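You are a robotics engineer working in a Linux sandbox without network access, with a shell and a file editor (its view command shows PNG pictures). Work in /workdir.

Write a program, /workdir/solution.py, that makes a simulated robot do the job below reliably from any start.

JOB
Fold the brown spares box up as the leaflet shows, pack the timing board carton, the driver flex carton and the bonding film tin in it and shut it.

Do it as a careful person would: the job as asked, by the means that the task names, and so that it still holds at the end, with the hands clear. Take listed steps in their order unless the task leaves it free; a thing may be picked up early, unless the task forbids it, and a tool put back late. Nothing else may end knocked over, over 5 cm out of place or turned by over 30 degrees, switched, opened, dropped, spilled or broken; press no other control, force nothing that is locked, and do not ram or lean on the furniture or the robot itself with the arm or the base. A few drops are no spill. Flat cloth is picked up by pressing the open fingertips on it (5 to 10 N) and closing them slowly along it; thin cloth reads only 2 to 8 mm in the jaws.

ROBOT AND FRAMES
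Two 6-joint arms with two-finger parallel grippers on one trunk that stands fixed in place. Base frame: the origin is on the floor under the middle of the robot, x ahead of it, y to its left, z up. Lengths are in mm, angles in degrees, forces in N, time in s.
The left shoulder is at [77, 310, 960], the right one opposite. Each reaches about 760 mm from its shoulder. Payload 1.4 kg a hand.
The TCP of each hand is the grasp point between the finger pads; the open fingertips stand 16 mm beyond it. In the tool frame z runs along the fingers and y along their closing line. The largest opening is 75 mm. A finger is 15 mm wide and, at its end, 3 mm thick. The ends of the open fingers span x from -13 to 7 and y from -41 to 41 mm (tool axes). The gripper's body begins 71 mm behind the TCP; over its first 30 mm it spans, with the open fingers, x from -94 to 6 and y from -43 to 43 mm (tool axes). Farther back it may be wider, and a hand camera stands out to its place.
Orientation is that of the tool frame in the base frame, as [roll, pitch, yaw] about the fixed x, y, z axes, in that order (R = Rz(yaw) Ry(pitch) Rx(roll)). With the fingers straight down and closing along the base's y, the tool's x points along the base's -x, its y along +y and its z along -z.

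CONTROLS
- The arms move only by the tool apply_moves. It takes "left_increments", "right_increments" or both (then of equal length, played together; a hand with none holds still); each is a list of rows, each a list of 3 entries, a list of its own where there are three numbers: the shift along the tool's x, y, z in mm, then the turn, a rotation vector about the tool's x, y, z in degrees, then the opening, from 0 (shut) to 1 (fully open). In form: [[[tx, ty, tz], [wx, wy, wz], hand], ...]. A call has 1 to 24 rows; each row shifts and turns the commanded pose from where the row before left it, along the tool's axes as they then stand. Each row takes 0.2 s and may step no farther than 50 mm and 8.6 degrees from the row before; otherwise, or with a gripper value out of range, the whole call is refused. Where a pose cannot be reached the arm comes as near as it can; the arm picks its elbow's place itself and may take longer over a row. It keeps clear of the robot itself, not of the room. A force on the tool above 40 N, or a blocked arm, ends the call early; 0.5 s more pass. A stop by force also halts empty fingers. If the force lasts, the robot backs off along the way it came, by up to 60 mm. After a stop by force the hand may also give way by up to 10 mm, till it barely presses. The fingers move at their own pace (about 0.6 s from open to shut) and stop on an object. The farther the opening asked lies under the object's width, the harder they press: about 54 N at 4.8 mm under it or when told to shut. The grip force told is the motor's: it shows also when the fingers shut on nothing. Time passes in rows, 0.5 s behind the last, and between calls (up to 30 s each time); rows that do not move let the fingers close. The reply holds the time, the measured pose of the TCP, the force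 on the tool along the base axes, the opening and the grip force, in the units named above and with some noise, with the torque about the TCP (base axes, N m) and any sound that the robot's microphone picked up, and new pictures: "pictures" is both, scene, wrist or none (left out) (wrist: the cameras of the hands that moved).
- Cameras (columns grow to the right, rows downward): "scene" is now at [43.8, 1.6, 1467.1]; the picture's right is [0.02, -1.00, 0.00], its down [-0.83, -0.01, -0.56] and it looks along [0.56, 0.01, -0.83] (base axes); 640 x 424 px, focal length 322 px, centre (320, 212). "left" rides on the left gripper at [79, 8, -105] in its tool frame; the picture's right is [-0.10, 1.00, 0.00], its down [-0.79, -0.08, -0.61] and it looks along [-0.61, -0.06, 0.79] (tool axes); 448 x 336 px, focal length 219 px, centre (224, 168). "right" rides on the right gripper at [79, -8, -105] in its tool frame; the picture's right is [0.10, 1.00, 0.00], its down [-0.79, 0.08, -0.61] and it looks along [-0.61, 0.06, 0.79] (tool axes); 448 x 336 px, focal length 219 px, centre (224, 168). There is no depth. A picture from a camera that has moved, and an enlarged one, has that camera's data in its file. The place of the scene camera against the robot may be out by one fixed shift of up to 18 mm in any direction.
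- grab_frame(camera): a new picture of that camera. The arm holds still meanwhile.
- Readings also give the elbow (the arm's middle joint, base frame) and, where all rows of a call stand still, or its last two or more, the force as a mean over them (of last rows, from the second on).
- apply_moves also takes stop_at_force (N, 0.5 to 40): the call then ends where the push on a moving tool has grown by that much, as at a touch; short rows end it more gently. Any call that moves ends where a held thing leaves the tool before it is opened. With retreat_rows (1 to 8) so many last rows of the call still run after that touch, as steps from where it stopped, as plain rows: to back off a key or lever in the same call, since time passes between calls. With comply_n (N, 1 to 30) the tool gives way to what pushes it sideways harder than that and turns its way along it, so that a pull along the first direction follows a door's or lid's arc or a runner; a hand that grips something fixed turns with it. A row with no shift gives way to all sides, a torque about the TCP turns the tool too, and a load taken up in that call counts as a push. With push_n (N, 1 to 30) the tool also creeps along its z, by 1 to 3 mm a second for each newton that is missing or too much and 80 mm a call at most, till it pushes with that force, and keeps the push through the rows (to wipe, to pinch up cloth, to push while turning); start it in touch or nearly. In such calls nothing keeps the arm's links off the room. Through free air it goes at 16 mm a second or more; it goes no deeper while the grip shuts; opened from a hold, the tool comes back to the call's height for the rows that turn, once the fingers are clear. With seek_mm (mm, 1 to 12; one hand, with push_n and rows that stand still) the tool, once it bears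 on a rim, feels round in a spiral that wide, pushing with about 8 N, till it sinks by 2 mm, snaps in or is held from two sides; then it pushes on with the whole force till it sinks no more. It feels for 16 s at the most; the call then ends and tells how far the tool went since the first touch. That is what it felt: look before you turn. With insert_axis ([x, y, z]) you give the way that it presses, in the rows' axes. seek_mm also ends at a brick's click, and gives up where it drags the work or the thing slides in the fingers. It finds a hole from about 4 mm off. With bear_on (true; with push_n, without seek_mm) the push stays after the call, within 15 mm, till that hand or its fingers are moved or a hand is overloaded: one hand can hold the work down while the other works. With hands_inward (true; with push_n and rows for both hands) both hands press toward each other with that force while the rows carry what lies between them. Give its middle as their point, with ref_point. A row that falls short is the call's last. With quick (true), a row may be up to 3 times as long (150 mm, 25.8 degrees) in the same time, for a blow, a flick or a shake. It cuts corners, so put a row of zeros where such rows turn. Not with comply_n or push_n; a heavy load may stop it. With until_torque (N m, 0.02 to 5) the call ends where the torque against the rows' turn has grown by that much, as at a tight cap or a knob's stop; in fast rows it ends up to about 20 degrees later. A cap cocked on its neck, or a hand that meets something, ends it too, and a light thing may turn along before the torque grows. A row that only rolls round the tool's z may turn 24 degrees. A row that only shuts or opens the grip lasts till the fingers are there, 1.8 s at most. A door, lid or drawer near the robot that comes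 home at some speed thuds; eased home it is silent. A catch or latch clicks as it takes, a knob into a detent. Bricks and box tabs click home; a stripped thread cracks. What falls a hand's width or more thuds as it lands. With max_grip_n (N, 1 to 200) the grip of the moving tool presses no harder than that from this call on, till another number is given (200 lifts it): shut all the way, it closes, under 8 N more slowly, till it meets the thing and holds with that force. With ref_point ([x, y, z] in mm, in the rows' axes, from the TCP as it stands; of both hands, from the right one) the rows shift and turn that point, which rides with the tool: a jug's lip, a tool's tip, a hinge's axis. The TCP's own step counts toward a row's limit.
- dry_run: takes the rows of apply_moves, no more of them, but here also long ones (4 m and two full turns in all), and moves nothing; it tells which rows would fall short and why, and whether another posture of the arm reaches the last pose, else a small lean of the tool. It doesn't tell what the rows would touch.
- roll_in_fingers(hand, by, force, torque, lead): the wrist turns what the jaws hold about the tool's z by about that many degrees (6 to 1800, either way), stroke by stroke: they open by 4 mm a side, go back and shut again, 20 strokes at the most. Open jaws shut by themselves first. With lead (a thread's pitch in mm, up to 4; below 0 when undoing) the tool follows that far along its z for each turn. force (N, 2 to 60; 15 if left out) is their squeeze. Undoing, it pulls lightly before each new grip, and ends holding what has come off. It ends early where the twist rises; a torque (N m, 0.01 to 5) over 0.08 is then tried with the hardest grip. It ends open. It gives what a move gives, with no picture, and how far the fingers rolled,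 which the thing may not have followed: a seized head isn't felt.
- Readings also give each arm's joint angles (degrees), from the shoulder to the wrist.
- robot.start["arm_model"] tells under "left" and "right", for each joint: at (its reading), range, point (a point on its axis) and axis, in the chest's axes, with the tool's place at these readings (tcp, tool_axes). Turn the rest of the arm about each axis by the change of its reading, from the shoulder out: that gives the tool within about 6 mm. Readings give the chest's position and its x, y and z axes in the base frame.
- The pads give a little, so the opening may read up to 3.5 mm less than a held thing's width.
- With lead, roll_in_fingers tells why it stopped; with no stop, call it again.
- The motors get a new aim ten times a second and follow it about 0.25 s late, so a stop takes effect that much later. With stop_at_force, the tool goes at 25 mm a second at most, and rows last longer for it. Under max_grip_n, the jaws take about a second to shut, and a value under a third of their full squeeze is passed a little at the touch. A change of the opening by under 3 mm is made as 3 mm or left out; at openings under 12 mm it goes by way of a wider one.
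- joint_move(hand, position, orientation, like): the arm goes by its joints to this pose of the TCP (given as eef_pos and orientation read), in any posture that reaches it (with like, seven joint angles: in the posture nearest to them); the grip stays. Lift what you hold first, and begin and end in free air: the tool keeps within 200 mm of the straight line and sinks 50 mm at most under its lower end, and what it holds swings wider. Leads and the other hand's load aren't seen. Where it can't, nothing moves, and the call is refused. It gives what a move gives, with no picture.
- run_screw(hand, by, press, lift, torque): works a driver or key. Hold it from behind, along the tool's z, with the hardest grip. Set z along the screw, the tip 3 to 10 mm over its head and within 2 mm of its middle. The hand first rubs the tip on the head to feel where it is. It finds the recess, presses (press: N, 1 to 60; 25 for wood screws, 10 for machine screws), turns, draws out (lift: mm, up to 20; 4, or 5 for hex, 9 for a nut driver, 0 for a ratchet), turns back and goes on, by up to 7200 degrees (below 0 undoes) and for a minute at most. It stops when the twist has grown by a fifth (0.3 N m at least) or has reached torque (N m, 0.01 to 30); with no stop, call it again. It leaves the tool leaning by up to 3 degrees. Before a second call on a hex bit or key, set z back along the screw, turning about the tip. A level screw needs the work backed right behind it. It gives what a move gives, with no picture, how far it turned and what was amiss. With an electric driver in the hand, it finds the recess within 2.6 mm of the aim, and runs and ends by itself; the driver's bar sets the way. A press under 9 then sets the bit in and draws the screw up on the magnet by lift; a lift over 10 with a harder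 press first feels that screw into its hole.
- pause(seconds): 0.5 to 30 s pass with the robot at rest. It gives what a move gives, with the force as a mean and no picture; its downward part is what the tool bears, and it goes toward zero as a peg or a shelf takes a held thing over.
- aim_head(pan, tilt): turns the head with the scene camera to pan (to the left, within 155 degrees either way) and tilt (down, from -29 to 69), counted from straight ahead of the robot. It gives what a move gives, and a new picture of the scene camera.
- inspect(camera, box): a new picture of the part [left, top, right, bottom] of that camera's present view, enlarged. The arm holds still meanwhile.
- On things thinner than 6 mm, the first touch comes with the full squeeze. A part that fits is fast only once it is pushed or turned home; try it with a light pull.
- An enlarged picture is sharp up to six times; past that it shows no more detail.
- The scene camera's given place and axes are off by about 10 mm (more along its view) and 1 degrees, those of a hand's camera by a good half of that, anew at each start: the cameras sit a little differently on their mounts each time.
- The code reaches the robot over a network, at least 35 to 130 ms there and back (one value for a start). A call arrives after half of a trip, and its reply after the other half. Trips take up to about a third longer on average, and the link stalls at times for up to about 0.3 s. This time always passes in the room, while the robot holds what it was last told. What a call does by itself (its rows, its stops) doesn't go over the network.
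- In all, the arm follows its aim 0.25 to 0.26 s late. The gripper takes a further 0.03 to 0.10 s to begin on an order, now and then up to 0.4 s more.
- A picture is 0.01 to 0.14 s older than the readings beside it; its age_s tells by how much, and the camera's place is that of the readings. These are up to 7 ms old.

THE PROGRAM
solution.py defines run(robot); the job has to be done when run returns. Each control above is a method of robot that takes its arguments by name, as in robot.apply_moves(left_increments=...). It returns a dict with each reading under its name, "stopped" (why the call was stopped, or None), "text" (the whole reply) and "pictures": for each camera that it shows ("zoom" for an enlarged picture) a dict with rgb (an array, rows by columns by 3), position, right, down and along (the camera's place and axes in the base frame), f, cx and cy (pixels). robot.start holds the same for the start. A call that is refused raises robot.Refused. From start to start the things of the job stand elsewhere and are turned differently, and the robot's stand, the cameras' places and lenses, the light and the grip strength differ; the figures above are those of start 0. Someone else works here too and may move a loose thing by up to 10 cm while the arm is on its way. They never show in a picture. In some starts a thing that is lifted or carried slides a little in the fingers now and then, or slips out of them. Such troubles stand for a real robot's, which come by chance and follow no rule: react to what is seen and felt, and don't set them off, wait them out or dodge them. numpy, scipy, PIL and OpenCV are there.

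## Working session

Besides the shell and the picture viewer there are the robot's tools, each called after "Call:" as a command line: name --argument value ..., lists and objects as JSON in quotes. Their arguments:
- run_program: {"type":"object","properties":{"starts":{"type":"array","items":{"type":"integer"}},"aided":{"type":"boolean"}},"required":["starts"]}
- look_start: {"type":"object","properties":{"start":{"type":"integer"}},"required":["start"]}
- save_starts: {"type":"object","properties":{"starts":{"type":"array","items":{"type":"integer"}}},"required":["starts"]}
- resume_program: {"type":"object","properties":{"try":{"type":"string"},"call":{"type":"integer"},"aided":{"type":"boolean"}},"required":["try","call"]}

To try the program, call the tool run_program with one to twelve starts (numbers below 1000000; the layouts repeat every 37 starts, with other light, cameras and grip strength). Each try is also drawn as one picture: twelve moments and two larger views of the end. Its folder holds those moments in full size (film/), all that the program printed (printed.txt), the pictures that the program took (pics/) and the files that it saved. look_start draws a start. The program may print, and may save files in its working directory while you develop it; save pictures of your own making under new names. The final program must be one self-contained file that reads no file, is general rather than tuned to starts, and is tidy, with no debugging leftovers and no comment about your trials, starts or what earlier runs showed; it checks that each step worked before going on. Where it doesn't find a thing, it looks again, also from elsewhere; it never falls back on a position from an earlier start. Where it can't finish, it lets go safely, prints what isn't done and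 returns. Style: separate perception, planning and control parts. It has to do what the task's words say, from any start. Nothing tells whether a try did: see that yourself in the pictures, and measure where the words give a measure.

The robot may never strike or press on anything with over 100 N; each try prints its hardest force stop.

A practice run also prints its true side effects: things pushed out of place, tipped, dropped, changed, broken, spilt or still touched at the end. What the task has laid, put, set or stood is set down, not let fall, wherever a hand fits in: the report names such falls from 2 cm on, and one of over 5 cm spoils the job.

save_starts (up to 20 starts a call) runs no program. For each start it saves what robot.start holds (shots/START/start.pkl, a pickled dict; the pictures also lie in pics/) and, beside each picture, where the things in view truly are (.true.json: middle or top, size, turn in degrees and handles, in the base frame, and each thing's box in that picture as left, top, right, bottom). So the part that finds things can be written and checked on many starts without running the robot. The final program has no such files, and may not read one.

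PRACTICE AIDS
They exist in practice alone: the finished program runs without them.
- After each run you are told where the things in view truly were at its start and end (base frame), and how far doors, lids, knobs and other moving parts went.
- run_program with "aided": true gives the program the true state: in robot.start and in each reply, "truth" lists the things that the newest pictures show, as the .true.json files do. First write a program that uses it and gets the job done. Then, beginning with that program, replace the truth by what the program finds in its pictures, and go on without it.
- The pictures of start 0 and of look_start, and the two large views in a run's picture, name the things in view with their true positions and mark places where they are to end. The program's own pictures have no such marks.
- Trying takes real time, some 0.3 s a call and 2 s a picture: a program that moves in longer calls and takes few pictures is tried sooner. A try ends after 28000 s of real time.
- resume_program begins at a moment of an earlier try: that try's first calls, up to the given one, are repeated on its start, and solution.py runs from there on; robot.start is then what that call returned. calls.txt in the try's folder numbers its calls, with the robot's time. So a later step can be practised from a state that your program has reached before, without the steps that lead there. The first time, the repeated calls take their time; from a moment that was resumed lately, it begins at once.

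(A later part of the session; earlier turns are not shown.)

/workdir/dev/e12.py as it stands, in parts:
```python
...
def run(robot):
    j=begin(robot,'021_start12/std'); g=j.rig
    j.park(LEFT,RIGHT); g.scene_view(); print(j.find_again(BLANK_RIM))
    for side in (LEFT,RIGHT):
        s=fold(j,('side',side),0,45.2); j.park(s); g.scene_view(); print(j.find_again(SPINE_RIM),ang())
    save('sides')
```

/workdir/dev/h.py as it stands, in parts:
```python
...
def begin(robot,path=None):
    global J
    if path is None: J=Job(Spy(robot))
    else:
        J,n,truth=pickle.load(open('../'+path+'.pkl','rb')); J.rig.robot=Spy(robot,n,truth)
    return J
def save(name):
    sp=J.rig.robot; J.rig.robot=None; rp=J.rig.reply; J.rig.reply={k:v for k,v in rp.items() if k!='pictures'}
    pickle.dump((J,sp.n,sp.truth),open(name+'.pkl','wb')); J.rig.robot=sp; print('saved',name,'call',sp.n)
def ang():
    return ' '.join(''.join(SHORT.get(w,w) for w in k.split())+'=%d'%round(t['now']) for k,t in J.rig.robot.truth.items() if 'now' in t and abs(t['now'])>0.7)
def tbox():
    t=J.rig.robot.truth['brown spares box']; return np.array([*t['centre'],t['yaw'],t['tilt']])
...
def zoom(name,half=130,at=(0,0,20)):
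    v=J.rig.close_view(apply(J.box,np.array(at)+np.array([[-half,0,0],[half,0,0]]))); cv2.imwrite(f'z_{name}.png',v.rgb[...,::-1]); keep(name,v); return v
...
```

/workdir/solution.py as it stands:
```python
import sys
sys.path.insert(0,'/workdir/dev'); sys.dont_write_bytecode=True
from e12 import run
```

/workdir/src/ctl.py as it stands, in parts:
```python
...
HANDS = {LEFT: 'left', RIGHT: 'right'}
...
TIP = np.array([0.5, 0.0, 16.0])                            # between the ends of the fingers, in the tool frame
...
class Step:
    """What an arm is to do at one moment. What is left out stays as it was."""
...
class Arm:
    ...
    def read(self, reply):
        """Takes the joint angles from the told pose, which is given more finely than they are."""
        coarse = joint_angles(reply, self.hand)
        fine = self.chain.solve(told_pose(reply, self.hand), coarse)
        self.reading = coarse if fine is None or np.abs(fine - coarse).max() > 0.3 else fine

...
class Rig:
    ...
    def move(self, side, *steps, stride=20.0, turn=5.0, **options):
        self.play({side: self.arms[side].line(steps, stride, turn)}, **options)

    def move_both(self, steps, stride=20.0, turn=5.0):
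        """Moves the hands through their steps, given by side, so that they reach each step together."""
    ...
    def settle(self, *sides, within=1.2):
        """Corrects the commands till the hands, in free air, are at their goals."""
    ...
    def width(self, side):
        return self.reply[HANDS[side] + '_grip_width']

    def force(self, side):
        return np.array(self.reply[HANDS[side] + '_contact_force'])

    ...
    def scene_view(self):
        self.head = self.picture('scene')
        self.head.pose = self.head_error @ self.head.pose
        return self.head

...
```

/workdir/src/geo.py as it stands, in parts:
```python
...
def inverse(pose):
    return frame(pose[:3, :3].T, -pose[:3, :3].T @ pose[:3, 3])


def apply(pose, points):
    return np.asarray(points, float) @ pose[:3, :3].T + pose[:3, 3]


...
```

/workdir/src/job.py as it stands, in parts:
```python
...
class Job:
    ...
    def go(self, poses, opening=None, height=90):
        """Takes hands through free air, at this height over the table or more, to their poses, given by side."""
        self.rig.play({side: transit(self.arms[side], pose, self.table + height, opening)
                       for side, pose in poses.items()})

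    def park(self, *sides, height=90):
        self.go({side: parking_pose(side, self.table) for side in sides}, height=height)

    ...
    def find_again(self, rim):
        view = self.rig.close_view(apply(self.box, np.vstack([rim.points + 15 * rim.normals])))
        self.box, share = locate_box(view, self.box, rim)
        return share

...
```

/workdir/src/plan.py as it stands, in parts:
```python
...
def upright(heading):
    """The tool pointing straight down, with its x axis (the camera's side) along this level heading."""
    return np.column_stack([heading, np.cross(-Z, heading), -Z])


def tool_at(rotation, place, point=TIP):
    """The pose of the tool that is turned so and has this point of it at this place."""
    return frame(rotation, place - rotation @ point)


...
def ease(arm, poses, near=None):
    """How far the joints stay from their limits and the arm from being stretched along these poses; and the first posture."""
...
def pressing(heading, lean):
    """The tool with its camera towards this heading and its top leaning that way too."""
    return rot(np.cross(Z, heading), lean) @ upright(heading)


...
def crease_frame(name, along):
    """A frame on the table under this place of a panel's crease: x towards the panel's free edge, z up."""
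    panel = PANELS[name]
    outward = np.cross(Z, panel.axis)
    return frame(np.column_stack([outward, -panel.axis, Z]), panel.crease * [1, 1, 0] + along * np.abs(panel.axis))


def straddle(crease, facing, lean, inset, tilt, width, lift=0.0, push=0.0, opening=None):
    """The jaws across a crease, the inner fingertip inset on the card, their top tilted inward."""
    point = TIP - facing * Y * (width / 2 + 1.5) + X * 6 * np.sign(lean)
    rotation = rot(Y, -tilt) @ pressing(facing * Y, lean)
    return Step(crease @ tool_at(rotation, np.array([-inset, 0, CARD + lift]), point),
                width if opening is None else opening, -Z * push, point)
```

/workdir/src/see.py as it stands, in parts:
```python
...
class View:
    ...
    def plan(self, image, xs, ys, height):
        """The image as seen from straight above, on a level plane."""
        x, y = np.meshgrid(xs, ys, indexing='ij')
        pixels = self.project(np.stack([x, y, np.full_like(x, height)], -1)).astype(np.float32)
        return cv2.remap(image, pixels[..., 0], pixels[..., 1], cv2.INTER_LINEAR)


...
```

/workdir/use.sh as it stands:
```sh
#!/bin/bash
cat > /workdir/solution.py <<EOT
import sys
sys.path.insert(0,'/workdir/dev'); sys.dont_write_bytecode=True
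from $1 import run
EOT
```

View /workdir/runs/029_start12/z_side-1.png

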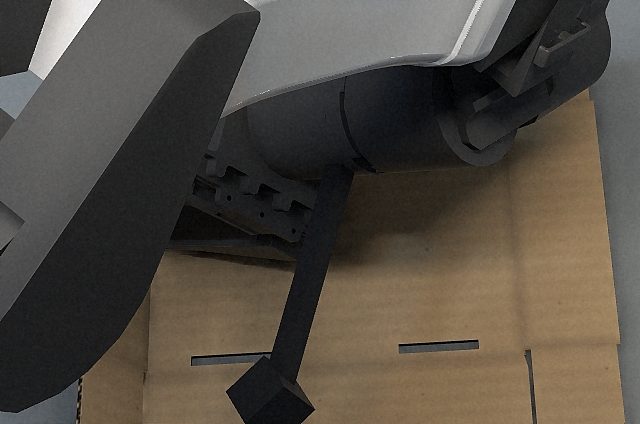

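```bash
cd /workdir; python3 - <<'EOF'
p='src/plan.py'; s=open(p).read()
i=s.index('def straddle')
s=s[:i]+'''def fingertip(crease, facing, x, z, lean, push=(0, 0)):
    """The shut fingers at a place in a crease's frame, their top leaning towards its x, pushing along its x and z."""
    rotation = rot(Y, lean) @ upright(facing * Y)
    return Step(crease @ tool_at(rotation, np.array([x, 0, z])), 0, crease[:3, :3] @ [push[0], 0, push[1]], TIP)
'''
open(p,'w').write(s)
p='dev/h.py'; s=open(p).read()
s+='''
def ctip(C,s): return apply(inverse(C)@J.arms[s].pose,TIP)
def crep(tag,C,*sides):
    print(tag,*[f'{ctip(C,s)} F{-C[:3,:3].T@J.rig.force(s)}' for s in sides],ang(),tbox()[[0,1,3,4]])
def pick(s,make,opts):
    o=[(ease(J.arms[s],[x.pose for x in make(f)],J.arms[s].chain.zero)[0],f) for f in opts]; print('  ease',HANDS[s],[(round(float(m),1),f) for m,f in o]); return max(o)[1]
'''
open(p,'w').write(s)
EOF
cat > dev/e13.py <<'EOF'
from h import *
def fold(j,name,along,L,p,top,N=17,H=22,inset=70):
    g=j.rig; C=j.box@crease_frame(name,along); h=-p
    fh=pick(h,lambda f:[fingertip(C,f,-inset,CARD,-25)],(1,-1))
    fp=pick(p,lambda f:[fingertip(C,f,L+10,0,5),fingertip(C,f,-22,20,20)],(1,-1))
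    Hd=lambda n,press=H,z=CARD: fingertip(C,fh,-inset,z,-25,(n,-press))
    P=lambda *a: fingertip(C,fp,*a)
    j.go({h:Hd(0,0,20).pose,p:P(L+10,20,5).pose},0,height=70)
    g.move_both({h:[Hd(0,0,7),Hd(0,0,-1),Hd(4)],p:[P(L+10,5,5),P(L+10,-2,5),P(L+4,-1,5,(0,-1))]},stride=6); crep('down',C,p,h)
    edge=lambda t,n,up,lean=5: P(L*cos(t)+2.7,L*sin(t),lean,(-n,up))
    def face(t,F,r=0.68*L): return P(r*cos(t)+3*sin(t),1.35+r*sin(t)-2*cos(t),20,(-F*sin(t),F*cos(t)))
    g.move_both({h:[Hd(N*.65)],p:[edge(0,N,-2)]}); crep('push',C,p,h)
    g.move_both({h:[Hd(N*.65),Hd(N*.65),Hd(N*.5),Hd(N*.3),Hd(3,16)],p:[edge(8,N,3),edge(16,N,4),edge(26,N*.75,1),edge(36,N*.45,0,10),face(65,4)]},stride=8); crep('lift',C,p,h)
    g.move_both({h:[Hd(3,16)]*3,p:[face(90,4),face(115,4),face(top,5)]},stride=8); crep('over',C,p,h)
    g.move_both({h:[Hd(3,16)],p:[face(top+6,8)]},stride=8); crep('more',C,p,h)
    g.move_both({h:[Hd(2,16)]*3+[Hd(0,0,-1),Hd(0,0,30)],p:[face(115,2),face(85,0),face(55,0),P(L,40,20),P(L,70,20)]},stride=12); crep('off',C,p,h)
def run(robot):
    j=begin(robot,'021_start12/std'); g=j.rig
    j.park(LEFT,RIGHT); g.scene_view(); print(j.find_again(BLANK_RIM))
    for side in (LEFT,RIGHT):
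        fold(j,('side',side),0,45.2,side,138); j.park(LEFT,RIGHT); g.scene_view(); print(j.find_again(SPINE_RIM),ang())
    zoom('sides')
    save('sides')
EOF
./use.sh e13
```

```text
(no output)
```

Call:
resume_program --try "021_start12" --call 62 --aided true

```text
start 12: the program crashed; ended at 140 s after 21 calls; force stops 0; side effects: none; picture: runs/030_start12/film.png
truly, at the start (base frame, mm): brown spares box middle [407.0, 56.0, 741.0], turned -94.0 degrees; timing board carton middle [461.0, 271.0, 749.0], turned -92.0 degrees; brown spares box inside top [408.0, 56.0, 743.0], turned -94.0 degrees; driver flex carton middle [341.0, -255.0, 749.0], turned -70.0 degrees; bonding film tin middle [511.0, -257.0, 749.0], turned -98.0 degrees; brown spares box front wall middle [315.0, 63.0, 741.0], turned to -0.0 degrees (shut 90.0, open 0.0); brown spares box wall top middle [289.0, 65.0, 741.0], turned to -0.0 degrees (shut 90.0, open 0.0); brown spares box inner wall middle [264.0, 66.0, 741.0], turned to 0.0 degrees (shut 90.0, open 0.0); brown spares box left front ear middle [321.0, 172.0, 741.0], turned to -0.0 degrees (shut 90.0, open 0.0); brown spares box left side middle [415.0, 165.0, 741.0], turned to 0.0 degrees (shut 90.0, open 0.0); brown spares box right front ear middle [304.0, -46.0, 741.0], turned to -0.0 degrees (shut 90.0, open 0.0); brown spares box right side middle [398.0, -53.0, 741.0], turned to 0.0 degrees (shut 90.0, open 0.0); brown spares box back wall middle [498.0, 49.0, 741.0], turned to -0.0 degrees (shut 90.0, open 0.0); brown spares box left back ear middle [506.0, 158.0, 741.0], turned to 0.0 degrees (shut 90.0, open 0.0); brown spares box right back ear middle [489.0, -60.0, 741.0], turned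 to 0.0 degrees (shut 90.0, open 0.0); brown spares box lid middle [584.0, 43.0, 741.0], turned to 0.0 degrees (shut 90.0, open 0.0)
truly, at the end (base frame, mm): brown spares box middle [394.0, 55.0, 741.0], turned -93.0 degrees; timing board carton middle [461.0, 271.0, 749.0], turned -92.0 degrees; brown spares box inside top [396.0, 55.0, 743.0], turned -93.0 degrees; driver flex carton middle [341.0, -255.0, 749.0], turned -70.0 degrees; bonding film tin middle [511.0, -257.0, 749.0], turned -98.0 degrees; brown spares box right side middle [389.0, -54.0, 742.0], turned to 0.7 degrees (shut 90.0, open 0.0); brown spares box right back ear middle [480.0, -59.0, 742.0], turned to 0.4 degrees (shut 90.0, open 0.0); brown spares box front wall middle [303.0, 59.0, 742.0], turned to 0.3 degrees (shut 90.0, open 0.0); brown spares box back wall middle [486.0, 50.0, 742.0], turned to 0.0 degrees (shut 90.0, open 0.0); brown spares box right front ear middle [295.0, -50.0, 742.0], turned to 0.3 degrees (shut 90.0, open 0.0); brown spares box wall top middle [277.0, 61.0, 742.0], turned to -0.0 degrees (shut 90.0, open 0.0); brown spares box inner wall middle [251.0, 62.0, 742.0], turned to -0.0 degrees (shut 90.0, open 0.0); brown spares box left side middle [400.0, 163.0, 746.0], turned to 10.5 degrees (shut 90.0, open 0.0); brown spares box left front ear middle [306.0, 168.0, 746.0], turned to -0.1 degrees (shut 90.0, open 0.0); brown spares box left back ear middle [491.0, 159.0, 746.0], turned to 0.1 degrees (shut 90.0, open 0.0); brown spares box right lid wing middle [570.0, -53.0, 742.0], turned to 0.0 degrees (shut 90.0, open 0.0)
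truly, parts that move: brown spares box front wall turns from 90 (shut) to 0 (open) degrees: -0 at the start, -0 to 0.3 on the way, 0.3 at the end; brown spares box wall top turns from 90 (shut) to 0 (open) degrees: -0 at the start, -0 to -0 on the way, -0 at the end; brown spares box inner wall turns from 90 (shut) to 0 (open) degrees: 0 at the start, 0 to 0 on the way, -0 at the end; brown spares box left front ear turns from 90 (shut) to 0 (open) degrees: -0 at the start, -0.1 to -0 on the way, -0.1 at the end; brown spares box left side turns from 90 (shut) to 0 (open) degrees: 0 at the start, 0 to 10.6 on the way, 10.5 at the end; brown spares box right front ear turns from 90 (shut) to 0 (open) degrees: -0 at the start, -0 to 0.3 on the way, 0.3 at the end; brown spares box right side turns from 90 (shut) to 0 (open) degrees: 0 at the start, 0 to 0.7 on the way, 0.7 at the end; brown spares box back wall turns from 90 (shut) to 0 (open) degrees: -0 at the start, -0 to 0.1 on the way, 0 at the end
0.9373297002724795
  ease right [(59.6, 1), (-inf, -1)]
  ease left [(49.4, 1), (-inf, -1)]
down [54.4  1.6 -1.9] F[-2.1 -2.3 -2. ] [-66.5   0.3   4.6] F[  3.1   0.1 -19.7]  [394.  22. -92.   0.]
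push [48.2  3.6 -1.3] F[-18.2  -1.6  -2.3] [-67.4   0.8   4.1] F[  9.3   1.7 -19.8]  [394.  22. -92.   0.]
lift [-6.6 -1.1 40.2] F[1.4 2.8 0.2] [-67.2   0.7   4.3] F[  3.8  -1.2 -13.4] Lside=11 [394.  22. -92.   0.]
over [-30.6   1.3  18.4] F[-1.7 -1.8 -1.3] [-67.2   0.6   4.2] F[  1.4  -0.2 -13.6] Lside=11 [394.  22. -92.   0.]
more [-34.9   4.2   8.6] F[-0.2 -1.5 -1.4] [-67.2   0.6   4.2] F[  2.5  -0.5 -13. ] Lside=11 [394.  22. -92.   0.]
off [44.7  0.7 69.7] F[0.2 0.7 0.9] [-68.4   3.1  29.2] F[ 0.6 -1.3  1.4] Lside=11 [394.  22. -92.   0.]
0.8995215311004785 Lside=11
  ease left [(-inf, 1), (58.5, -1)]
  ease right [(-inf, 1), (52.7, -1)]
down [53.6 -1.5  0.4] F[-2.1  1.6 -3.1] [-68.8   0.8   3.5] F[  2.7  -1.5 -20. ] Lside=11 [394.  22. -92.   0.]
Traceback (most recent call last):
  File "/workdir/dev/e13.py", line 21, in run
    fold(j,('side',side),0,45.2,side,138); j.park(LEFT,RIGHT); g.scene_view(); print(j.find_again(SPINE_RIM),ang())
    ~~~~^^^^^^^^^^^^^^^^^^^^^^^^^^^^^^^^^
  File "/workdir/dev/e13.py", line 12, in fold
    g.move_both({h:[Hd(N*.65)],p:[edge(0,N,-2)]}); crep('push',C,p,h)
    ~~~~~~~~~~~^^^^^^^^^^^^^^^^^^^^^^^^^^^^^^^^^^
  File "/workdir/src/ctl.py", line 289, in move_both
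    self.play(paths)
    ~~~~~~~~~^^^^^^^
  File "/workdir/src/ctl.py", line 275, in play
    raise Trouble('a move was stopped: ' + (reply['stopped'] or 'out of reach'))
geo.Trouble: a move was stopped: out of reach
```

```bash
cd /workdir; grep "out of reach" runs/030_start12/text.txt | cut -c1-400; tail -n 9 runs/030_start12/log.txt; grep -A2 -E "^(6[6-9]|70) " runs/030_start12/log.txt
```

```text
right hand out of reach, approached as far as the arm can: row 5 (row 5: the arm would meet the other arm; short by 11.0 mm and 2.0 degrees)
81 apply_moves t=138.2 rows=5 Lside=11
    left q[30.2 50.6 89.  29.7 67.7 27.9] strain[ 2.9  5.   1.8 -5.1  2.2  0.5] F[  0.5 -11.6 -20.2] w0.0
    right q[25.1 42.7 99.4 32.2 81.8 26.7] strain[  4.2  -0.   -2.6 -11.5 -14.9   4.9] F[ 2.1 17.4 -3.4] w0.0
82 joint_move t=139.1 rows=0 Lside=10
    left q[29.5 50.3 88.9 31.6 67.8 27.7] strain[ 0.7  0.3  0.2 -2.  -0.1  0.2] F[ 0.7 -1.  -2.1] w0.0
    right q[27.7 42.7 99.1 25.8 73.2 28.8] strain[ 1.6 -0.  -2.3 -5.1 -6.3  2.8] F[-0.3  0.3  0.5] w0.0
83 joint_move t=139.9 rows=0 Lside=10
    left q[29.8 50.3 88.8 30.9 67.8 27.7] strain[ 0.4  0.3  0.3 -1.3 -0.1  0.2] F[ 0.1 -1.3 -0.2] w0.0
    right q[28.  42.7 98.5 25.4 72.7 29.1] strain[-0.3 -0.1  0.7  0.3  0.5 -0.3] F[-0.3 -0.1  0.2] w0.0
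66 apply_moves t=105.5 rows=24 
    left q[18.  42.3 95.2 43.  84.9 13.5] strain[ 0.   0.9  0.2 -0.3 -0.7  0.3] F[ 0.1 -0.6 -1.4] w0.0
    right q[35.2 41.5 84.1 36.  68.5 39.4] strain[  0.2   7.4   5.3 -12.2  -0.7   0.6] F[1.2 1.9 0.6] w0.0
67 apply_moves t=106.7 rows=3 
    left q[17.9 42.4 95.2 43.  84.9 13.5] strain[ 0.1  0.8  0.2 -0.3 -0.7  0.3] F[ 0.1 -0.  -1.7] w0.0
    right q[35.3 48.4 88.8 24.2 68.1 39.5] strain[ 0.1  0.5  0.6 -0.4 -0.3  0.5] F[ 0.1  1.7 -1.5] w0.0
68 apply_moves t=109.8 rows=11 
    left q[18.1 45.2 95.5 40.3 84.9 13.7] strain[ 0.8  1.2 -0.5 -0.1 -0.5  0.9] F[ 2.2 -2.2 -2. ] w0.0
    right q[35.5 50.4 89.8 21.4 68.5 39.5] strain[ 0.9  5.7  3.1  1.5  8.2 -1.1] F[  0.1   3.1 -19.7] w0.0
69 apply_moves t=111.5 rows=5 
    left q[19.2 45.4 95.1 40.  83.3 14.4] strain[  4.4  -0.   -1.7  -7.3 -16.7   5. ] F[  0.7 -18.3  -2.3] w0.0
    right q[35.7 50.3 89.7 21.1 68.5 39.7] strain[ 2.4  5.1  1.8 -4.5  3.4  0.4] F[ -1.2   9.4 -19.8] w0.0
70 apply_moves t=114.1 rows=10 Lside=11
    left q[17.8 40.5 97.  36.8 66.  14.4] strain[-0.2 -0.4  0.3 -0.6 -0.7 -0.5] F[-2.7  1.5  0.2] w0.0
    right q[35.5 50.3 89.5 21.6 68.6 39.6] strain[ 0.6  3.9  2.4  1.   5.6 -0.8] F[  1.4   3.7 -13.4] w0.0
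```

```bash
cd /workdir; cat > dev/e13.py <<'EOF'
from h import *
def fold(j,name,along,L,p,top,N=15,H=22,inset=95):
    g=j.rig; C=j.box@crease_frame(name,along); h=-p
    fh=pick(h,lambda f:[fingertip(C,f,-inset,CARD,-22)],(1,-1))
    fp=pick(p,lambda f:[fingertip(C,f,L+10,0,5),fingertip(C,f,L+10,0,25),fingertip(C,f,-22,20,20)],(1,-1))
    Hd=lambda n,press=H,z=CARD: fingertip(C,fh,-inset,z,-22,(n,-press))
    P=lambda *a: fingertip(C,fp,*a)
    j.go({h:Hd(0,0,20).pose,p:P(L+10,20,5).pose},0,height=70)
    g.move_both({h:[Hd(0,0,7),Hd(0,0,-1),Hd(4)],p:[P(L+10,5,5),P(L+10,-2,5),P(L+4,-1,5,(0,-1))]},stride=6); crep('down',C,p,h)
    edge=lambda t,n,up,lean=5,low=0: P(L*cos(t)+2.7-low*np.tan(np.radians(lean-6)),L*sin(t)-low,lean,(-n,up))
    def face(t,F,r=0.68*L): return P(r*cos(t)+3*sin(t),1.35+r*sin(t)-2*cos(t),25,(-F*sin(t),F*cos(t)))
    g.move_both({h:[Hd(N*.55)],p:[edge(0,N,-2)]}); crep('push',C,p,h)
    g.move_both({h:[Hd(N*.55)]*3,p:[edge(8,N,3),edge(16,N,4),edge(25,N*.85,1)]},stride=8); crep('lift',C,p,h)
    g.move_both({h:[Hd(4)]*4,p:[edge(24,0,0),P(L+12,14,10),P(L+8,1,25),P(L+2,-1,25)]},stride=8,turn=7); crep('again',C,p,h)
    g.move_both({h:[Hd(5)]*4+[Hd(3,16)],p:[edge(8,6,0,25,6),edge(18,7,3,25,7),edge(30,7,2,25,9),edge(45,5,2,25,11),face(68,4)]},stride=8); crep('lift',C,p,h)
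    g.move_both({h:[Hd(3,16)]*3,p:[face(90,4),face(115,4),face(top,5)]},stride=8); crep('over',C,p,h)
    g.move_both({h:[Hd(3,16)],p:[face(top+6,8)]},stride=8); crep('more',C,p,h)
    g.move_both({h:[Hd(2,16)]*3+[Hd(0,0,-1),Hd(0,0,30)],p:[face(115,2),face(85,0),face(55,0),P(L,40,20),P(L,70,20)]},stride=12); crep('off',C,p,h)
def run(robot):
    j=begin(robot,'021_start12/std'); g=j.rig
    j.park(LEFT,RIGHT); g.scene_view(); print(j.find_again(BLANK_RIM))
    for side in (LEFT,RIGHT):
        fold(j,('side',side),0,45.2,side,138); j.park(LEFT,RIGHT); g.scene_view(); print(j.find_again(SPINE_RIM),ang())
    zoom('sides')
    save('sides')
EOF
sed -i 's/^def run(robot):$/def run(robot):/' dev/e13.py; ./use.sh e13
```

```text
(no output)
```

Call:
resume_program --try "021_start12" --call 62 --aided true

```text
start 12: the program ran to its end; ended at 159 s after 30 calls; force stops 0; side effects: none; picture: runs/031_start12/film.png
truly, at the start (base frame, mm): brown spares box middle [407.0, 56.0, 741.0], turned -94.0 degrees; timing board carton middle [461.0, 271.0, 749.0], turned -92.0 degrees; brown spares box inside top [408.0, 56.0, 743.0], turned -94.0 degrees; driver flex carton middle [341.0, -255.0, 749.0], turned -70.0 degrees; bonding film tin middle [511.0, -257.0, 749.0], turned -98.0 degrees; brown spares box front wall middle [315.0, 63.0, 741.0], turned to -0.0 degrees (shut 90.0, open 0.0); brown spares box wall top middle [289.0, 65.0, 741.0], turned to -0.0 degrees (shut 90.0, open 0.0); brown spares box inner wall middle [264.0, 66.0, 741.0], turned to 0.0 degrees (shut 90.0, open 0.0); brown spares box left front ear middle [321.0, 172.0, 741.0], turned to -0.0 degrees (shut 90.0, open 0.0); brown spares box left side middle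 [415.0, 165.0, 741.0], turned to 0.0 degrees (shut 90.0, open 0.0); brown spares box right front ear middle [304.0, -46.0, 741.0], turned to -0.0 degrees (shut 90.0, open 0.0); brown spares box right side middle [398.0, -53.0, 741.0], turned to 0.0 degrees (shut 90.0, open 0.0); brown spares box back wall middle [498.0, 49.0, 741.0], turned to -0.0 degrees (shut 90.0, open 0.0); brown spares box left back ear middle [506.0, 158.0, 741.0], turned to 0.0 degrees (shut 90.0, open 0.0); brown spares box right back ear middle [489.0, -60.0, 741.0], turned to 0.0 degrees (shut 90.0, open 0.0); brown spares box lid middle [584.0, 43.0, 741.0], turned to 0.0 degrees (shut 90.0, open 0.0)
truly, at the end (base frame, mm): brown spares box middle [393.0, 28.0, 741.0], turned -94.0 degrees; timing board carton middle [461.0, 271.0, 749.0], turned -92.0 degrees; brown spares box inside top [395.0, 28.0, 743.0], turned -94.0 degrees; driver flex carton middle [341.0, -255.0, 749.0], turned -70.0 degrees; bonding film tin middle [511.0, -257.0, 749.0], turned -98.0 degrees; brown spares box left front ear middle [306.0, 136.0, 758.0], turned to -0.0 degrees (shut 90.0, open 0.0); brown spares box left side middle [400.0, 130.0, 758.0], turned to 46.1 degrees (shut 90.0, open 0.0); brown spares box right front ear middle [292.0, -75.0, 745.0], turned to -0.0 degrees (shut 90.0, open 0.0); brown spares box right side middle [386.0, -81.0, 745.0], turned to 7.7 degrees (shut 90.0, open 0.0); brown spares box left back ear middle [491.0, 123.0, 758.0], turned to 0.2 degrees (shut 90.0, open 0.0)
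truly, parts that move: brown spares box front wall turns from 90 (shut) to 0 (open) degrees: -0 at the start, -0 to 0.2 on the way, 0.2 at the end; brown spares box wall top turns from 90 (shut) to 0 (open) degrees: -0 at the start, -0 to -0 on the way, -0 at the end; brown spares box inner wall turns from 90 (shut) to 0 (open) degrees: 0 at the start, 0 to 0 on the way, -0 at the end; brown spares box left front ear turns from 90 (shut) to 0 (open) degrees: -0 at the start, -0 to -0 on the way, -0 at the end; brown spares box left side turns from 90 (shut) to 0 (open) degrees: 0 at the start, 0 to 93.3 on the way, 46.1 at the end; brown spares box right front ear turns from 90 (shut) to 0 (open) degrees: -0 at the start, -0 to -0 on the way, -0 at the end; brown spares box right side turns from 90 (shut) to 0 (open) degrees: 0 at the start, 0 to 23.6 on the way, 7.7 at the end; brown spares box back wall turns from 90 (shut) to 0 (open) degrees: -0 at the start, -0 to 0.1 on the way, 0 at the end
0.9373297002724795
  ease right [(61.4, 1), (-inf, -1)]
  ease left [(49.4, 1), (-inf, -1)]
down [51.2  2.7 -1.8] F[-0.9 -1.9 -2. ] [-92.6  -0.    4.5] F[  2.1   1.3 -19.1]  [394.  22. -92.   0.]
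push [47.6  3.  -1.1] F[-16.3  -0.8  -2.3] [-93.2   0.9   3.8] F[  8.    0.8 -19.2]  [394.  22. -92.   0.]
lift [-25.4  -1.   35.4] F[0.1 0.2 1.1] [-93.1   0.9   3.8] F[  7.9  -0.1 -18.6] Lside=6 [394.  22. -92.   0.]
again [52.6  0.7 -1.2] F[-2.3 -1.2 -2.5] [-92.3   0.1   4.1] F[  1.7   2.3 -18.8] Lside=6 [394.  22. -92.   0.]
lift [35.7  1.2 24.8] F[-8.4 -1.4 -0.4] [-95.2   0.4   3.8] F[  3.2  -0.9 -12. ] Lside=40 [394.  20. -92.   0.]
over [-0.   1.6 14.3] F[-6.5 -1.5 -3.1] [-95.7   0.4   3.7] F[  2.8  -0.3 -13.5] Lside=93 [394.  20. -92.   0.]
more [1.9 2.1 4.7] F[-9.  -2.2 -4.2] [-95.9   0.3   3.8] F[  3.   -0.1 -14. ] Lside=85 [394.  19. -92.   0.]
off [45.9  0.4 67.6] F[ 0.2 -0.4  0.8] [-95.    2.7  29.7] F[ 1.  -0.3  0.7] Lside=46 [394.  20. -92.   0.]
0.861244019138756 Lside=46
  ease left [(-inf, 1), (56.7, -1)]
  ease right [(-inf, 1), (52.9, -1)]
down [54.  -2.5  0.5] F[-2.9  2.2 -3.2] [-93.4  -0.9   3.3] F[  2.4  -0.5 -18.9] Lside=46 [394.  20. -92.   0.]
push [47.8 -2.   0.4] F[-15.1   0.8  -1.6] [-94.1  -1.4   2.7] F[  7.   -0.8 -20.4] Lside=46 [394.  20. -92.   0.]
lift [45.1 -1.8 15.7] F[-12.9  -0.    0.6] [-94.2  -1.4   2.7] F[  8.6   0.2 -20.9] Lside=46 Rside=19 [394.  21. -92.   0.]
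again [49.6  0.3  0.9] F[-1.9  2.  -3.8] [-93.3  -0.8   2.9] F[  3.5   0.8 -20.3] Lside=46 Rside=3 [394.  21. -92.   0.]
lift [41.4 -0.5 17.6] F[-9.4 -0.4  2.9] [-95.8  -1.6   2.4] F[  3.1  -1.3 -14. ] Lside=46 Rside=24 [394.  23. -93.   0.]
over [42.3 -0.8  0.2] F[-14.5   0.1  -4.8] [-98.   -1.2   2.5] F[  4.7   0.2 -15. ] Lside=46 Rside=2 [394.  25. -93.   0.]
more [42. -1.  0.] F[-17.3  -0.6 -11.9] [-98.1  -1.1   2.4] F[  5.1  -0.1 -15.2] Lside=46 Rside=2 [394.  25. -93.   0.]
off [45.  -1.2 67.8] F[ 0.9 -0.8  1.4] [-95.2   1.7  31.5] F[-0.2 -0.4  0.5] Lside=46 Rside=8 [393.  28. -94.   0.]
0.8708133971291866 Lside=46 Rside=8
saved sides call 92
```

```bash
cd /workdir; cat >> src/plan.py <<'EOF'


def straddle(crease, facing, lean, inset, tilt, width, lift=0.0, push=0.0, opening=None):
    """The jaws across a crease, the inner fingertip inset on the card, their top tilted inward."""
    point = TIP - facing * Y * (width / 2 + 1.5) + X * 6 * np.sign(lean)
    rotation = rot(Y, -tilt) @ pressing(facing * Y, lean)
    return Step(crease @ tool_at(rotation, np.array([-inset, 0, CARD + lift]), point),
                width if opening is None else opening, -Z * push, point)


def clasp(crease, facing, lean, angle, radius, opening=0.0, push=0.0, offset=(0, 0)):
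    """The jaws on both faces of a panel that stands at this angle, their tips this far from its crease."""
    place = np.array([radius * cos(angle) + offset[0], 0, CARD / 2 + radius * sin(angle) + offset[1]])
    return Step(crease @ tool_at(rot(Y, 90 - angle) @ pressing(facing * Y, lean), place), opening, -Z * push, TIP)
EOF
cat >> dev/h.py <<'EOF'
def choose(make,opts,cost=lambda o:0):
    o=[(min(ease(J.arms[x[0]],[y.pose for y in make(*x[1:])],J.arms[x[0]].chain.zero)[0],14)-cost(x),x) for x in opts]
    m,x=max(o); print('  choice',round(float(m),1),x); return x
EOF
cat > dev/e14.py <<'EOF'
from h import *
def lift(j,name,along,L,d=24):
    g=j.rig; C=j.box@crease_frame(name,along)
    s,f,lean=choose(lambda f,l:[straddle(C,f,l,d,t,w) for t,w in ((-3,75),(26,62))],[(s,f,l) for s in (LEFT,RIGHT) for f in (1,-1) for l in (0,15,-15)],lambda x:abs(x[2])/2)
    S=lambda *a,**k: straddle(C,f,lean,d,*a,**k)
    j.go({s:S(-2,75,lift=20).pose},75,height=65); g.move(s,S(-2,75,lift=6)); g.settle(s,within=2); crep('hover',C,s)
    g.move(s,S(-2,75,lift=-3),S(-2,75,push=16),stride=4); crep('press',C,s)
    w=d+L-3
    g.move(s,S(-2,w,push=16,opening=w-14),max_grip_n=6); w=g.width(s); crep(f'squeeze {w}',C,s)
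    g.move(s,S(-2,w,push=21,opening=w-18),max_grip_n=13); crep(f'more {g.width(s)}',C,s)
    g.move(s,S(26,w-6,push=21,opening=w-18),turn=6); crep(f'tilt {g.width(s)}',C,s)
    g.move(s,S(24,75,push=12),S(15,75,lift=0),S(10,75,lift=35),turn=6); crep('open',C,s)
    return s
def bend(j,name,along,L,top,e=20):
    g=j.rig; C=j.box@crease_frame(name,along); r=L-e; t0=35
    s,f,lean=choose(lambda f,l:[clasp(C,f,l,t,r) for t in (t0,60,90,115,top)],[(s,f,l) for s in (LEFT,RIGHT) for f in (1,-1) for l in (0,15,30)],lambda x:abs(x[2])/10)
    K=lambda *a,**k: clasp(C,f,lean,*a,**k)
    j.go({s:K(t0,r,26,offset=(24,15)).pose},26,height=65); g.move(s,K(t0,r,26,offset=(22,-2)),K(t0,r,26,offset=(0,-2)),stride=6); crep('under',C,s)
    g.move(s,K(t0,r,0),max_grip_n=30); crep(f'pinch {g.width(s)}',C,s)
    for t in (60,90,115,top):
        g.move(s,*[K(u,r,0,4) for u in np.linspace(t0,t,5)[1:]],turn=7); t0=t; crep(f'{t} {g.width(s)}',C,s)
    g.move(s,*[K(u,r,0,2) for u in np.linspace(top,85,8)[1:]],turn=7); crep('back',C,s)
    g.move(s,K(85,r,16),K(85,r,16),K(85,r+45,16),stride=12); crep('off',C,s)
    return s
def run(robot):
    j=begin(robot,'021_start12/std'); g=j.rig
    j.park(LEFT,RIGHT); g.scene_view(); print(j.find_again(BLANK_RIM))
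    for side in (LEFT,RIGHT):
        s=lift(j,('side',side),0,45.2); j.park(s); g.scene_view(); print(j.find_again(SPINE_RIM),ang())
        s=bend(j,('side',side),0,45.2,140); j.park(s); g.scene_view(); print(j.find_again(SPINE_RIM),ang())
    zoom('sides')
    save('sides')
EOF
./use.sh e14
```

```text
(no output)
```

Call:
resume_program --try "021_start12" --call 62 --aided true

```text
start 12: the program crashed; ended at 171 s after 43 calls; force stops 1, the hardest at 40 N; side effects: none; picture: runs/032_start12/film.png
truly, at the start (base frame, mm): brown spares box middle [407.0, 56.0, 741.0], turned -94.0 degrees; timing board carton middle [461.0, 271.0, 749.0], turned -92.0 degrees; brown spares box inside top [408.0, 56.0, 743.0], turned -94.0 degrees; driver flex carton middle [341.0, -255.0, 749.0], turned -70.0 degrees; bonding film tin middle [511.0, -257.0, 749.0], turned -98.0 degrees; brown spares box front wall middle [315.0, 63.0, 741.0], turned to -0.0 degrees (shut 90.0, open 0.0); brown spares box wall top middle [289.0, 65.0, 741.0], turned to -0.0 degrees (shut 90.0, open 0.0); brown spares box inner wall middle [264.0, 66.0, 741.0], turned to 0.0 degrees (shut 90.0, open 0.0); brown spares box left front ear middle [321.0, 172.0, 741.0], turned to -0.0 degrees (shut 90.0, open 0.0); brown spares box left side middle [415.0, 165.0, 741.0], turned to 0.0 degrees (shut 90.0, open 0.0); brown spares box right front ear middle [304.0, -46.0, 741.0], turned to -0.0 degrees (shut 90.0, open 0.0); brown spares box right side middle [398.0, -53.0, 741.0], turned to 0.0 degrees (shut 90.0, open 0.0); brown spares box back wall middle [498.0, 49.0, 741.0], turned to -0.0 degrees (shut 90.0, open 0.0); brown spares box left back ear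 middle [506.0, 158.0, 741.0], turned to 0.0 degrees (shut 90.0, open 0.0); brown spares box right back ear middle [489.0, -60.0, 741.0], turned to 0.0 degrees (shut 90.0, open 0.0); brown spares box lid middle [584.0, 43.0, 741.0], turned to 0.0 degrees (shut 90.0, open 0.0)
truly, at the end (base frame, mm): brown spares box middle [403.0, 21.0, 742.0], turned -91.0 degrees; timing board carton middle [461.0, 271.0, 749.0], turned -92.0 degrees; brown spares box inside top [404.0, 21.0, 743.0], turned -91.0 degrees; driver flex carton middle [341.0, -255.0, 749.0], turned -70.0 degrees; bonding film tin middle [511.0, -257.0, 749.0], turned -98.0 degrees; brown spares box right side middle [401.0, -88.0, 748.0], turned to 15.8 degrees (shut 90.0, open 0.0); brown spares box right front ear middle [307.0, -86.0, 748.0], turned to 0.2 degrees (shut 90.0, open 0.0); brown spares box right back ear middle [492.0, -88.0, 748.0], turned to 0.2 degrees (shut 90.0, open 0.0); brown spares box front wall middle [311.0, 22.0, 742.0], turned to 0.3 degrees (shut 90.0, open 0.0); brown spares box back wall middle [495.0, 20.0, 742.0], turned to 0.0 degrees (shut 90.0, open 0.0); brown spares box wall top middle [285.0, 22.0, 742.0], turned to -0.0 degrees (shut 90.0, open 0.0); brown spares box inner wall middle [260.0, 23.0, 742.0], turned to -0.0 degrees (shut 90.0, open 0.0); brown spares box right lid wing middle [582.0, -80.0, 742.0], turned to 0.2 degrees (shut 90.0, open 0.0); brown spares box left side middle [404.0, 115.0, 763.0], turned to 69.9 degrees (shut 90.0, open 0.0); brown spares box lid middle [581.0, 18.0, 742.0], turned to -0.1 degrees (shut 90.0, open 0.0); brown spares box left front ear middle [310.0, 117.0, 762.0], turned to -1.1 degrees (shut 90.0, open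 0.0)
truly, parts that move: brown spares box front wall turns from 90 (shut) to 0 (open) degrees: -0 at the start, -0 to 0.3 on the way, 0.3 at the end; brown spares box wall top turns from 90 (shut) to 0 (open) degrees: -0 at the start, -0 to -0 on the way, -0 at the end; brown spares box inner wall turns from 90 (shut) to 0 (open) degrees: 0 at the start, 0 to 0 on the way, -0 at the end; brown spares box left front ear turns from 90 (shut) to 0 (open) degrees: -0 at the start, -1.7 to -0 on the way, -1.1 at the end; brown spares box left side turns from 90 (shut) to 0 (open) degrees: 0 at the start, 0 to 137.1 on the way, 69.9 at the end; brown spares box right front ear turns from 90 (shut) to 0 (open) degrees: -0 at the start, -0 to 0.2 on the way, 0.2 at the end; brown spares box right side turns from 90 (shut) to 0 (open) degrees: 0 at the start, 0 to 15.8 on the way, 15.8 at the end; brown spares box back wall turns from 90 (shut) to 0 (open) degrees: -0 at the start, -0 to 0.2 on the way, 0 at the end
1   2.4  30.1] F[-0.  -3.6 -7.2] Lside=113 [395.  13. -92.   0.]
140 2.4 [-29.4   2.4  22.6] F[-0.  -1.5 -8.8] Lfear=-2 Lside=137 Lbear=-2 [395.  15. -92.   0.]
back [ 2.9 -4.4 32.2] F[-0.1  0.2 -3.3] Lfear=-1 Lside=85 Lbear=-1 [403.  22. -91.   0.]
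off [ 7.   1.8 70.7] F[-0.4  0.1  0.9] Lfear=-1 Lside=70 Lbear=-1 [403.  18. -91.   0.]
0.9282296650717703 Lfear=-1 Lside=70 Lbear=-1
  choice 10.1 (1, -1, 0)
hover [15.3 -0.6  7.6] F[0.7 0.1 0.4] Lfear=-1 Lside=70 Lbear=-1 [403.  18. -91.   0.]
press [13.2  3.   2.1] F[  2.1  -0.6 -12.2] Lfear=-1 Lside=70 Lbear=-1 [403.  18. -91.   0.]
squeeze 68.1 [10.6  2.5  1.8] F[ -0.5   1.1 -16.1] Lfear=-1 Lside=70 Lbear=-1 [403.  17. -91.   0.]
more 65.7 [12.1  2.4  1.6] F[  1.5  -1.5 -22.1] Lfear=-1 Lside=70 Rside=1 Lbear=-1 [403.  17. -91.   0.]
tilt 51.6 [ 7.5  2.5 16.3] F[ -0.6   2.3 -20.9] Lfear=-1 Lside=70 Rside=16 Lbear=-1 [403.  20. -91.   0.]
open [13.5  1.8 42.9] F[ 1.6 -2.3  0.9] Lfear=-1 Lside=70 Rside=16 Lbear=-1 [403.  21. -91.   0.]
0.9234449760765551 Lfear=-1 Lside=70 Rside=16 Lbear=-1
  choice 3.1 (1, -1, 30)
  !! 105 stopped in row 7 (right hand): the force on the tool passed its limit at 40 N (the readings are from after the stop); the commanded pose is now the measured one []
Traceback (most recent call last):
  File "/workdir/dev/e14.py", line 30, in run
    s=bend(j,('side',side),0,45.2,140); j.park(s); g.scene_view(); print(j.find_again(SPINE_RIM),ang())
  File "/workdir/dev/e14.py", line 18, in bend
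    j.go({s:K(t0,r,26,offset=(24,15)).pose},26,height=65); g.move(s,K(t0,r,26,offset=(22,-2)),K(t0,r,26,offset=(0,-2)),stride=6); crep('under',C,s)
                                                           ~~~~~~^^^^^^^^^^^^^^^^^^^^^^^^^^^^^^^^^^^^^^^^^^^^^^^^^^^^^^^^^^^^^^^
  File "/workdir/src/ctl.py", line 278, in move
    self.play({side: self.arms[side].line(steps, stride, turn)}, **options)
    ~~~~~~~~~^^^^^^^^^^^^^^^^^^^^^^^^^^^^^^^^^^^^^^^^^^^^^^^^^^^^^^^^^^^^^^
  File "/workdir/src/ctl.py", line 275, in play
    raise Trouble('a move was stopped: ' + (reply['stopped'] or 'out of reach'))
geo.Trouble: a move was stopped: stopped in row 7 (right hand): the force on the tool passed its limit at 40 N (the readings are from after the stop); the commanded pose is now the measured one
```

```bash
cd /workdir; head -n 16 runs/032_start12/printed.txt | cut -c1-200; tail -n 4 runs/032_start12/log.txt
```

```text
0.9373297002724795
  choice 14.0 (-1, 1, 0)
hover [15.3 -0.1  6.7] F[1.  1.6 1.9]  [394.  22. -92.   0.]
press [14.4 -2.8  0.7] F[  0.5   1.  -12.7]  [394.  22. -92.   0.]
squeeze 66.9 [12.2 -2.4  1.1] F[ -0.3   0.1 -15.3] Lside=1 [394.  23. -92.   0.]
more 66.9 [12.1 -3.3  1.6] F[  1.2  -1.  -21.6] Lside=1 [394.  23. -92.   0.]
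tilt 59.1 [ 7.5 -1.1 17.5] F[ -1.2   0.5 -20.5] Lside=42 [394.  22. -92.   0.]
open [15.3  0.3 45.6] F[0.7 0.8 0.8] Lside=16 [394.  21. -92.   0.]
0.8851674641148325 Lside=16
  choice 11.0 (-1, 1, 30)
under [22.4  2.3 13. ] F[-0.2  0.3 -0.7] Lside=16 [394.  20. -92.   0.]
pinch 2.1 [18.8  3.  17.8] F[0.5 1.1 1.5] Lside=33 [395.  13. -91.   0.]
60 2.4 [10.8  3.7 26.5] F[-0.9 -2.6 -5.4] Lside=57 [395.  14. -91.   0.]
90 2.4 [-6.6  3.4 32.4] F[ -1.1  -2.8 -10.2] Lside=87 [395.  13. -91.   0.]
115 2.4 [-20.1   2.4  30.1] F[-0.  -3.6 -7.2] Lside=113 [395.  13. -92.   0.]
140 2.4 [-29.4   2.4  22.6] F[-0.  -1.5 -8.8] Lfear=-2 Lside=137 Lbear=-2 [395.  15. -92.   0.]
104 apply_moves t=169.3 rows=22 Lfear=-1 Lside=70 Rside=16 Lbear=-1
    right q[  8.7  37.  147.6 -57.5  50.2  43.5] strain[ 0.3  1.  -0.3 -1.4 -0.1  0.5] F[ 0.1  0.9 -0.7] w26.1
105 apply_moves t=171.2 rows=7 Lfear=-1 Lside=70 Rside=16 Lbear=-1
    right q[ 10.8  42.2 146.7 -64.6  52.5  45.6] strain[ 3.   1.5 -1.2 -0.4  2.2  2.1] F[-0.3  0.3  0.7] w26.1
```

```bash
cd /workdir; python3 - <<'EOF'
p='dev/e14.py'; s=open(p).read()
s=s.replace("r=L-e; t0=35","r=L-e; t0=38")
a=s.index("    for t in (60,90,115,top)"); b=s.index("def run")
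s=s[:a]+'''    def arc(a,b,push): return [K(u,r,0,push) for u in np.linspace(a,b,int(abs(a-b)/7)+2)[1:]]
    def test(tag):
        g.move(s,*arc(top,75,1),turn=7); g.move(s,K(75,r,16),K(75,r,16)); crep(tag,C,s)
    g.move(s,*arc(t0,top,4),turn=7); crep('top',C,s)
    if name[1]==LEFT:
        test('quick'); g.move(s,K(75,r,0)); g.move(s,*arc(75,top,4),turn=7); g.robot.pause(seconds=10); crep('top',C,s); test('10 s')
    else:
        for k in range(2):
            g.move(s,*arc(top,100,2),*arc(100,top,4),turn=7)
        crep('top',C,s); test('cycles')
    g.move(s,K(75,r+45,16),stride=12); crep('off',C,s)
    return s
'''+s[b:]
s=s.replace("s=bend(j,('side',side),0,45.2,140)","s=bend(j,('side',side),0 if side==LEFT else 35,45.2,142)")
s=s.replace("; crep('hover',C,s)","").replace("; crep('press',C,s)","").replace("; crep(f'more {g.width(s)}',C,s)","")
open(p,'w').write(s)
EOF
```

```text
(no output)
```

Call:
resume_program --try "021_start12" --call 62 --aided true

```text
start 12: the program crashed; ended at 177 s after 41 calls; force stops 0; side effects: none; picture: runs/033_start12/film.png
truly, at the start (base frame, mm): brown spares box middle [407.0, 56.0, 741.0], turned -94.0 degrees; timing board carton middle [461.0, 271.0, 749.0], turned -92.0 degrees; brown spares box inside top [408.0, 56.0, 743.0], turned -94.0 degrees; driver flex carton middle [341.0, -255.0, 749.0], turned -70.0 degrees; bonding film tin middle [511.0, -257.0, 749.0], turned -98.0 degrees; brown spares box front wall middle [315.0, 63.0, 741.0], turned to -0.0 degrees (shut 90.0, open 0.0); brown spares box wall top middle [289.0, 65.0, 741.0], turned to -0.0 degrees (shut 90.0, open 0.0); brown spares box inner wall middle [264.0, 66.0, 741.0], turned to 0.0 degrees (shut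 90.0, open 0.0); brown spares box left front ear middle [321.0, 172.0, 741.0], turned to -0.0 degrees (shut 90.0, open 0.0); brown spares box left side middle [415.0, 165.0, 741.0], turned to 0.0 degrees (shut 90.0, open 0.0); brown spares box right front ear middle [304.0, -46.0, 741.0], turned to -0.0 degrees (shut 90.0, open 0.0); brown spares box right side middle [398.0, -53.0, 741.0], turned to 0.0 degrees (shut 90.0, open 0.0); brown spares box back wall middle [498.0, 49.0, 741.0], turned to -0.0 degrees (shut 90.0, open 0.0); brown spares box left back ear middle [506.0, 158.0, 741.0], turned to 0.0 degrees (shut 90.0, open 0.0); brown spares box right back ear middle [489.0, -60.0, 741.0], turned to 0.0 degrees (shut 90.0, open 0.0); brown spares box lid middle [584.0, 43.0, 741.0], turned to 0.0 degrees (shut 90.0, open 0.0)
truly, at the end (base frame, mm): brown spares box middle [415.0, 20.0, 741.0], turned -91.0 degrees; timing board carton middle [461.0, 271.0, 749.0], turned -92.0 degrees; brown spares box inside top [417.0, 20.0, 743.0], turned -91.0 degrees; driver flex carton middle [341.0, -255.0, 749.0], turned -70.0 degrees; bonding film tin middle [511.0, -257.0, 749.0], turned -98.0 degrees; brown spares box left front ear middle [322.0, 114.0, 763.0], turned to -0.8 degrees (shut 90.0, open 0.0); brown spares box left side middle [416.0, 113.0, 763.0], turned to 75.1 degrees (shut 90.0, open 0.0); brown spares box right front ear middle [319.0, -87.0, 748.0], turned to 0.2 degrees (shut 90.0, open 0.0); brown spares box right side middle [414.0, -88.0, 748.0], turned to 16.1 degrees (shut 90.0, open 0.0)
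truly, parts that move: brown spares box front wall turns from 90 (shut) to 0 (open) degrees: -0 at the start, -0 to 0.1 on the way, 0 at the end; brown spares box wall top turns from 90 (shut) to 0 (open) degrees: -0 at the start, -0 to -0 on the way, 0 at the end; brown spares box inner wall turns from 90 (shut) to 0 (open) degrees: 0 at the start, 0 to 0 on the way, 0 at the end; brown spares box left front ear turns from 90 (shut) to 0 (open) degrees: -0 at the start, -8.6 to -0 on the way, -0.8 at the end; brown spares box left side turns from 90 (shut) to 0 (open) degrees: 0 at the start, 0 to 140.4 on the way, 75.1 at the end; brown spares box right front ear turns from 90 (shut) to 0 (open) degrees: -0 at the start, -0 to 0.2 on the way, 0.2 at the end; brown spares box right side turns from 90 (shut) to 0 (open) degrees: 0 at the start, 0 to 42.5 on the way, 16.1 at the end; brown spares box back wall turns from 90 (shut) to 0 (open) degrees: -0 at the start, -0.1 to 0.1 on the way, 0 at the end
0.9373297002724795
  choice 14.0 (-1, 1, 0)
squeeze 66.0 [11.8 -2.3  1.1] F[ -0.5   0.1 -17. ] Lside=1 [394.  23. -92.   0.]
tilt 60.0 [ 7.4 -0.9 17.2] F[ -2.5  -0.4 -22. ] Lside=42 [394.  23. -92.   0.]
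open [16.9  1.4 45.1] F[1.8 2.3 0.8] Lside=16 [394.  22. -92.   0.]
0.8947368421052632 Lside=16
  choice 11.0 (-1, 1, 30)
under [27.9  0.4 13. ] F[-6.2 -0.9 -5. ] Lside=16 [394.  22. -92.   0.]
pinch 2.1 [19.2  2.3 21.3] F[ 0.7  1.3 -2. ] Lside=35 [394.   9. -91.   0.]
top [-27.8  -2.   25.8] F[-1.8 -2.  -8.3] Lfear=-3 Lside=138 Lbear=-3 [399.  21. -92.   0.]
quick [ 8.  -6.6 35.3] F[ 0.4 -0.1 -0.2] Lfear=-1 Lside=71 Lbear=-1 [407.  22. -91.   0.]
top [-30.3  -6.3  25.8] F[-0.3  0.3 -8.3] Lfear=-9 Lside=140 Lbear=-9 [405.  23. -91.   0.]
10 s [ 7.2 -6.5 33.4] F[ 0.7  0.2 -0.7] Lfear=-1 Lside=75 Lbear=-1 [415.  21. -91.   0.]
off [21.2  0.3 69.2] F[-0.2 -0.1  3. ] Lfear=-1 Lside=75 Lbear=-1 [415.  21. -91.   0.]
0.9234449760765551 Lfear=-1 Lside=75 Lbear=-1
  choice 6.5 (1, -1, 15)
squeeze 67.8 [10.7  6.2  3.5] F[ -0.5   1.9 -19.2] Lfear=-1 Lside=75 Lbear=-1 [415.  20. -91.   0.]
tilt 60.9 [ 4.6  5.4 19.4] F[ -2.1   2.2 -22.2] Lfear=-1 Lside=75 Rside=42 Lbear=-1 [415.  20. -91.   0.]
open [14.1  5.8 45.3] F[ 2.4 -2.6  1. ] Lfear=-1 Lside=75 Rside=16 Lbear=-1 [415.  20. -91.   0.]
0.9043062200956937 Lfear=-1 Lside=75 Rside=16 Lbear=-1
  choice -inf (1, 1, 30)
Traceback (most recent call last):
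  File "/workdir/dev/e14.py", line 37, in run
    s=bend(j,('side',side),0 if side==LEFT else 35,45.2,142); j.park(s); g.scene_view(); print(j.find_again(SPINE_RIM),ang())
  File "/workdir/dev/e14.py", line 18, in bend
    j.go({s:K(t0,r,26,offset=(24,15)).pose},26,height=65); g.move(s,K(t0,r,26,offset=(22,-2)),K(t0,r,26,offset=(0,-2)),stride=6); crep('under',C,s)
    ~~~~^^^^^^^^^^^^^^^^^^^^^^^^^^^^^^^^^^^^^^^^^^^^^^^^^
  File "/workdir/src/job.py", line 25, in go
    self.rig.play({side: transit(self.arms[side], pose, self.table + height, opening)
                         ~~~~~~~^^^^^^^^^^^^^^^^^^^^^^^^^^^^^^^^^^^^^^^^^^^^^^^^^^^^^
  File "/workdir/src/plan.py", line 69, in transit
    raise Trouble(f'the {arm.hand} hand cannot reach {pose[:3, 3].round()}')
geo.Trouble: the right hand cannot reach [ 468. -120.  790.]
```

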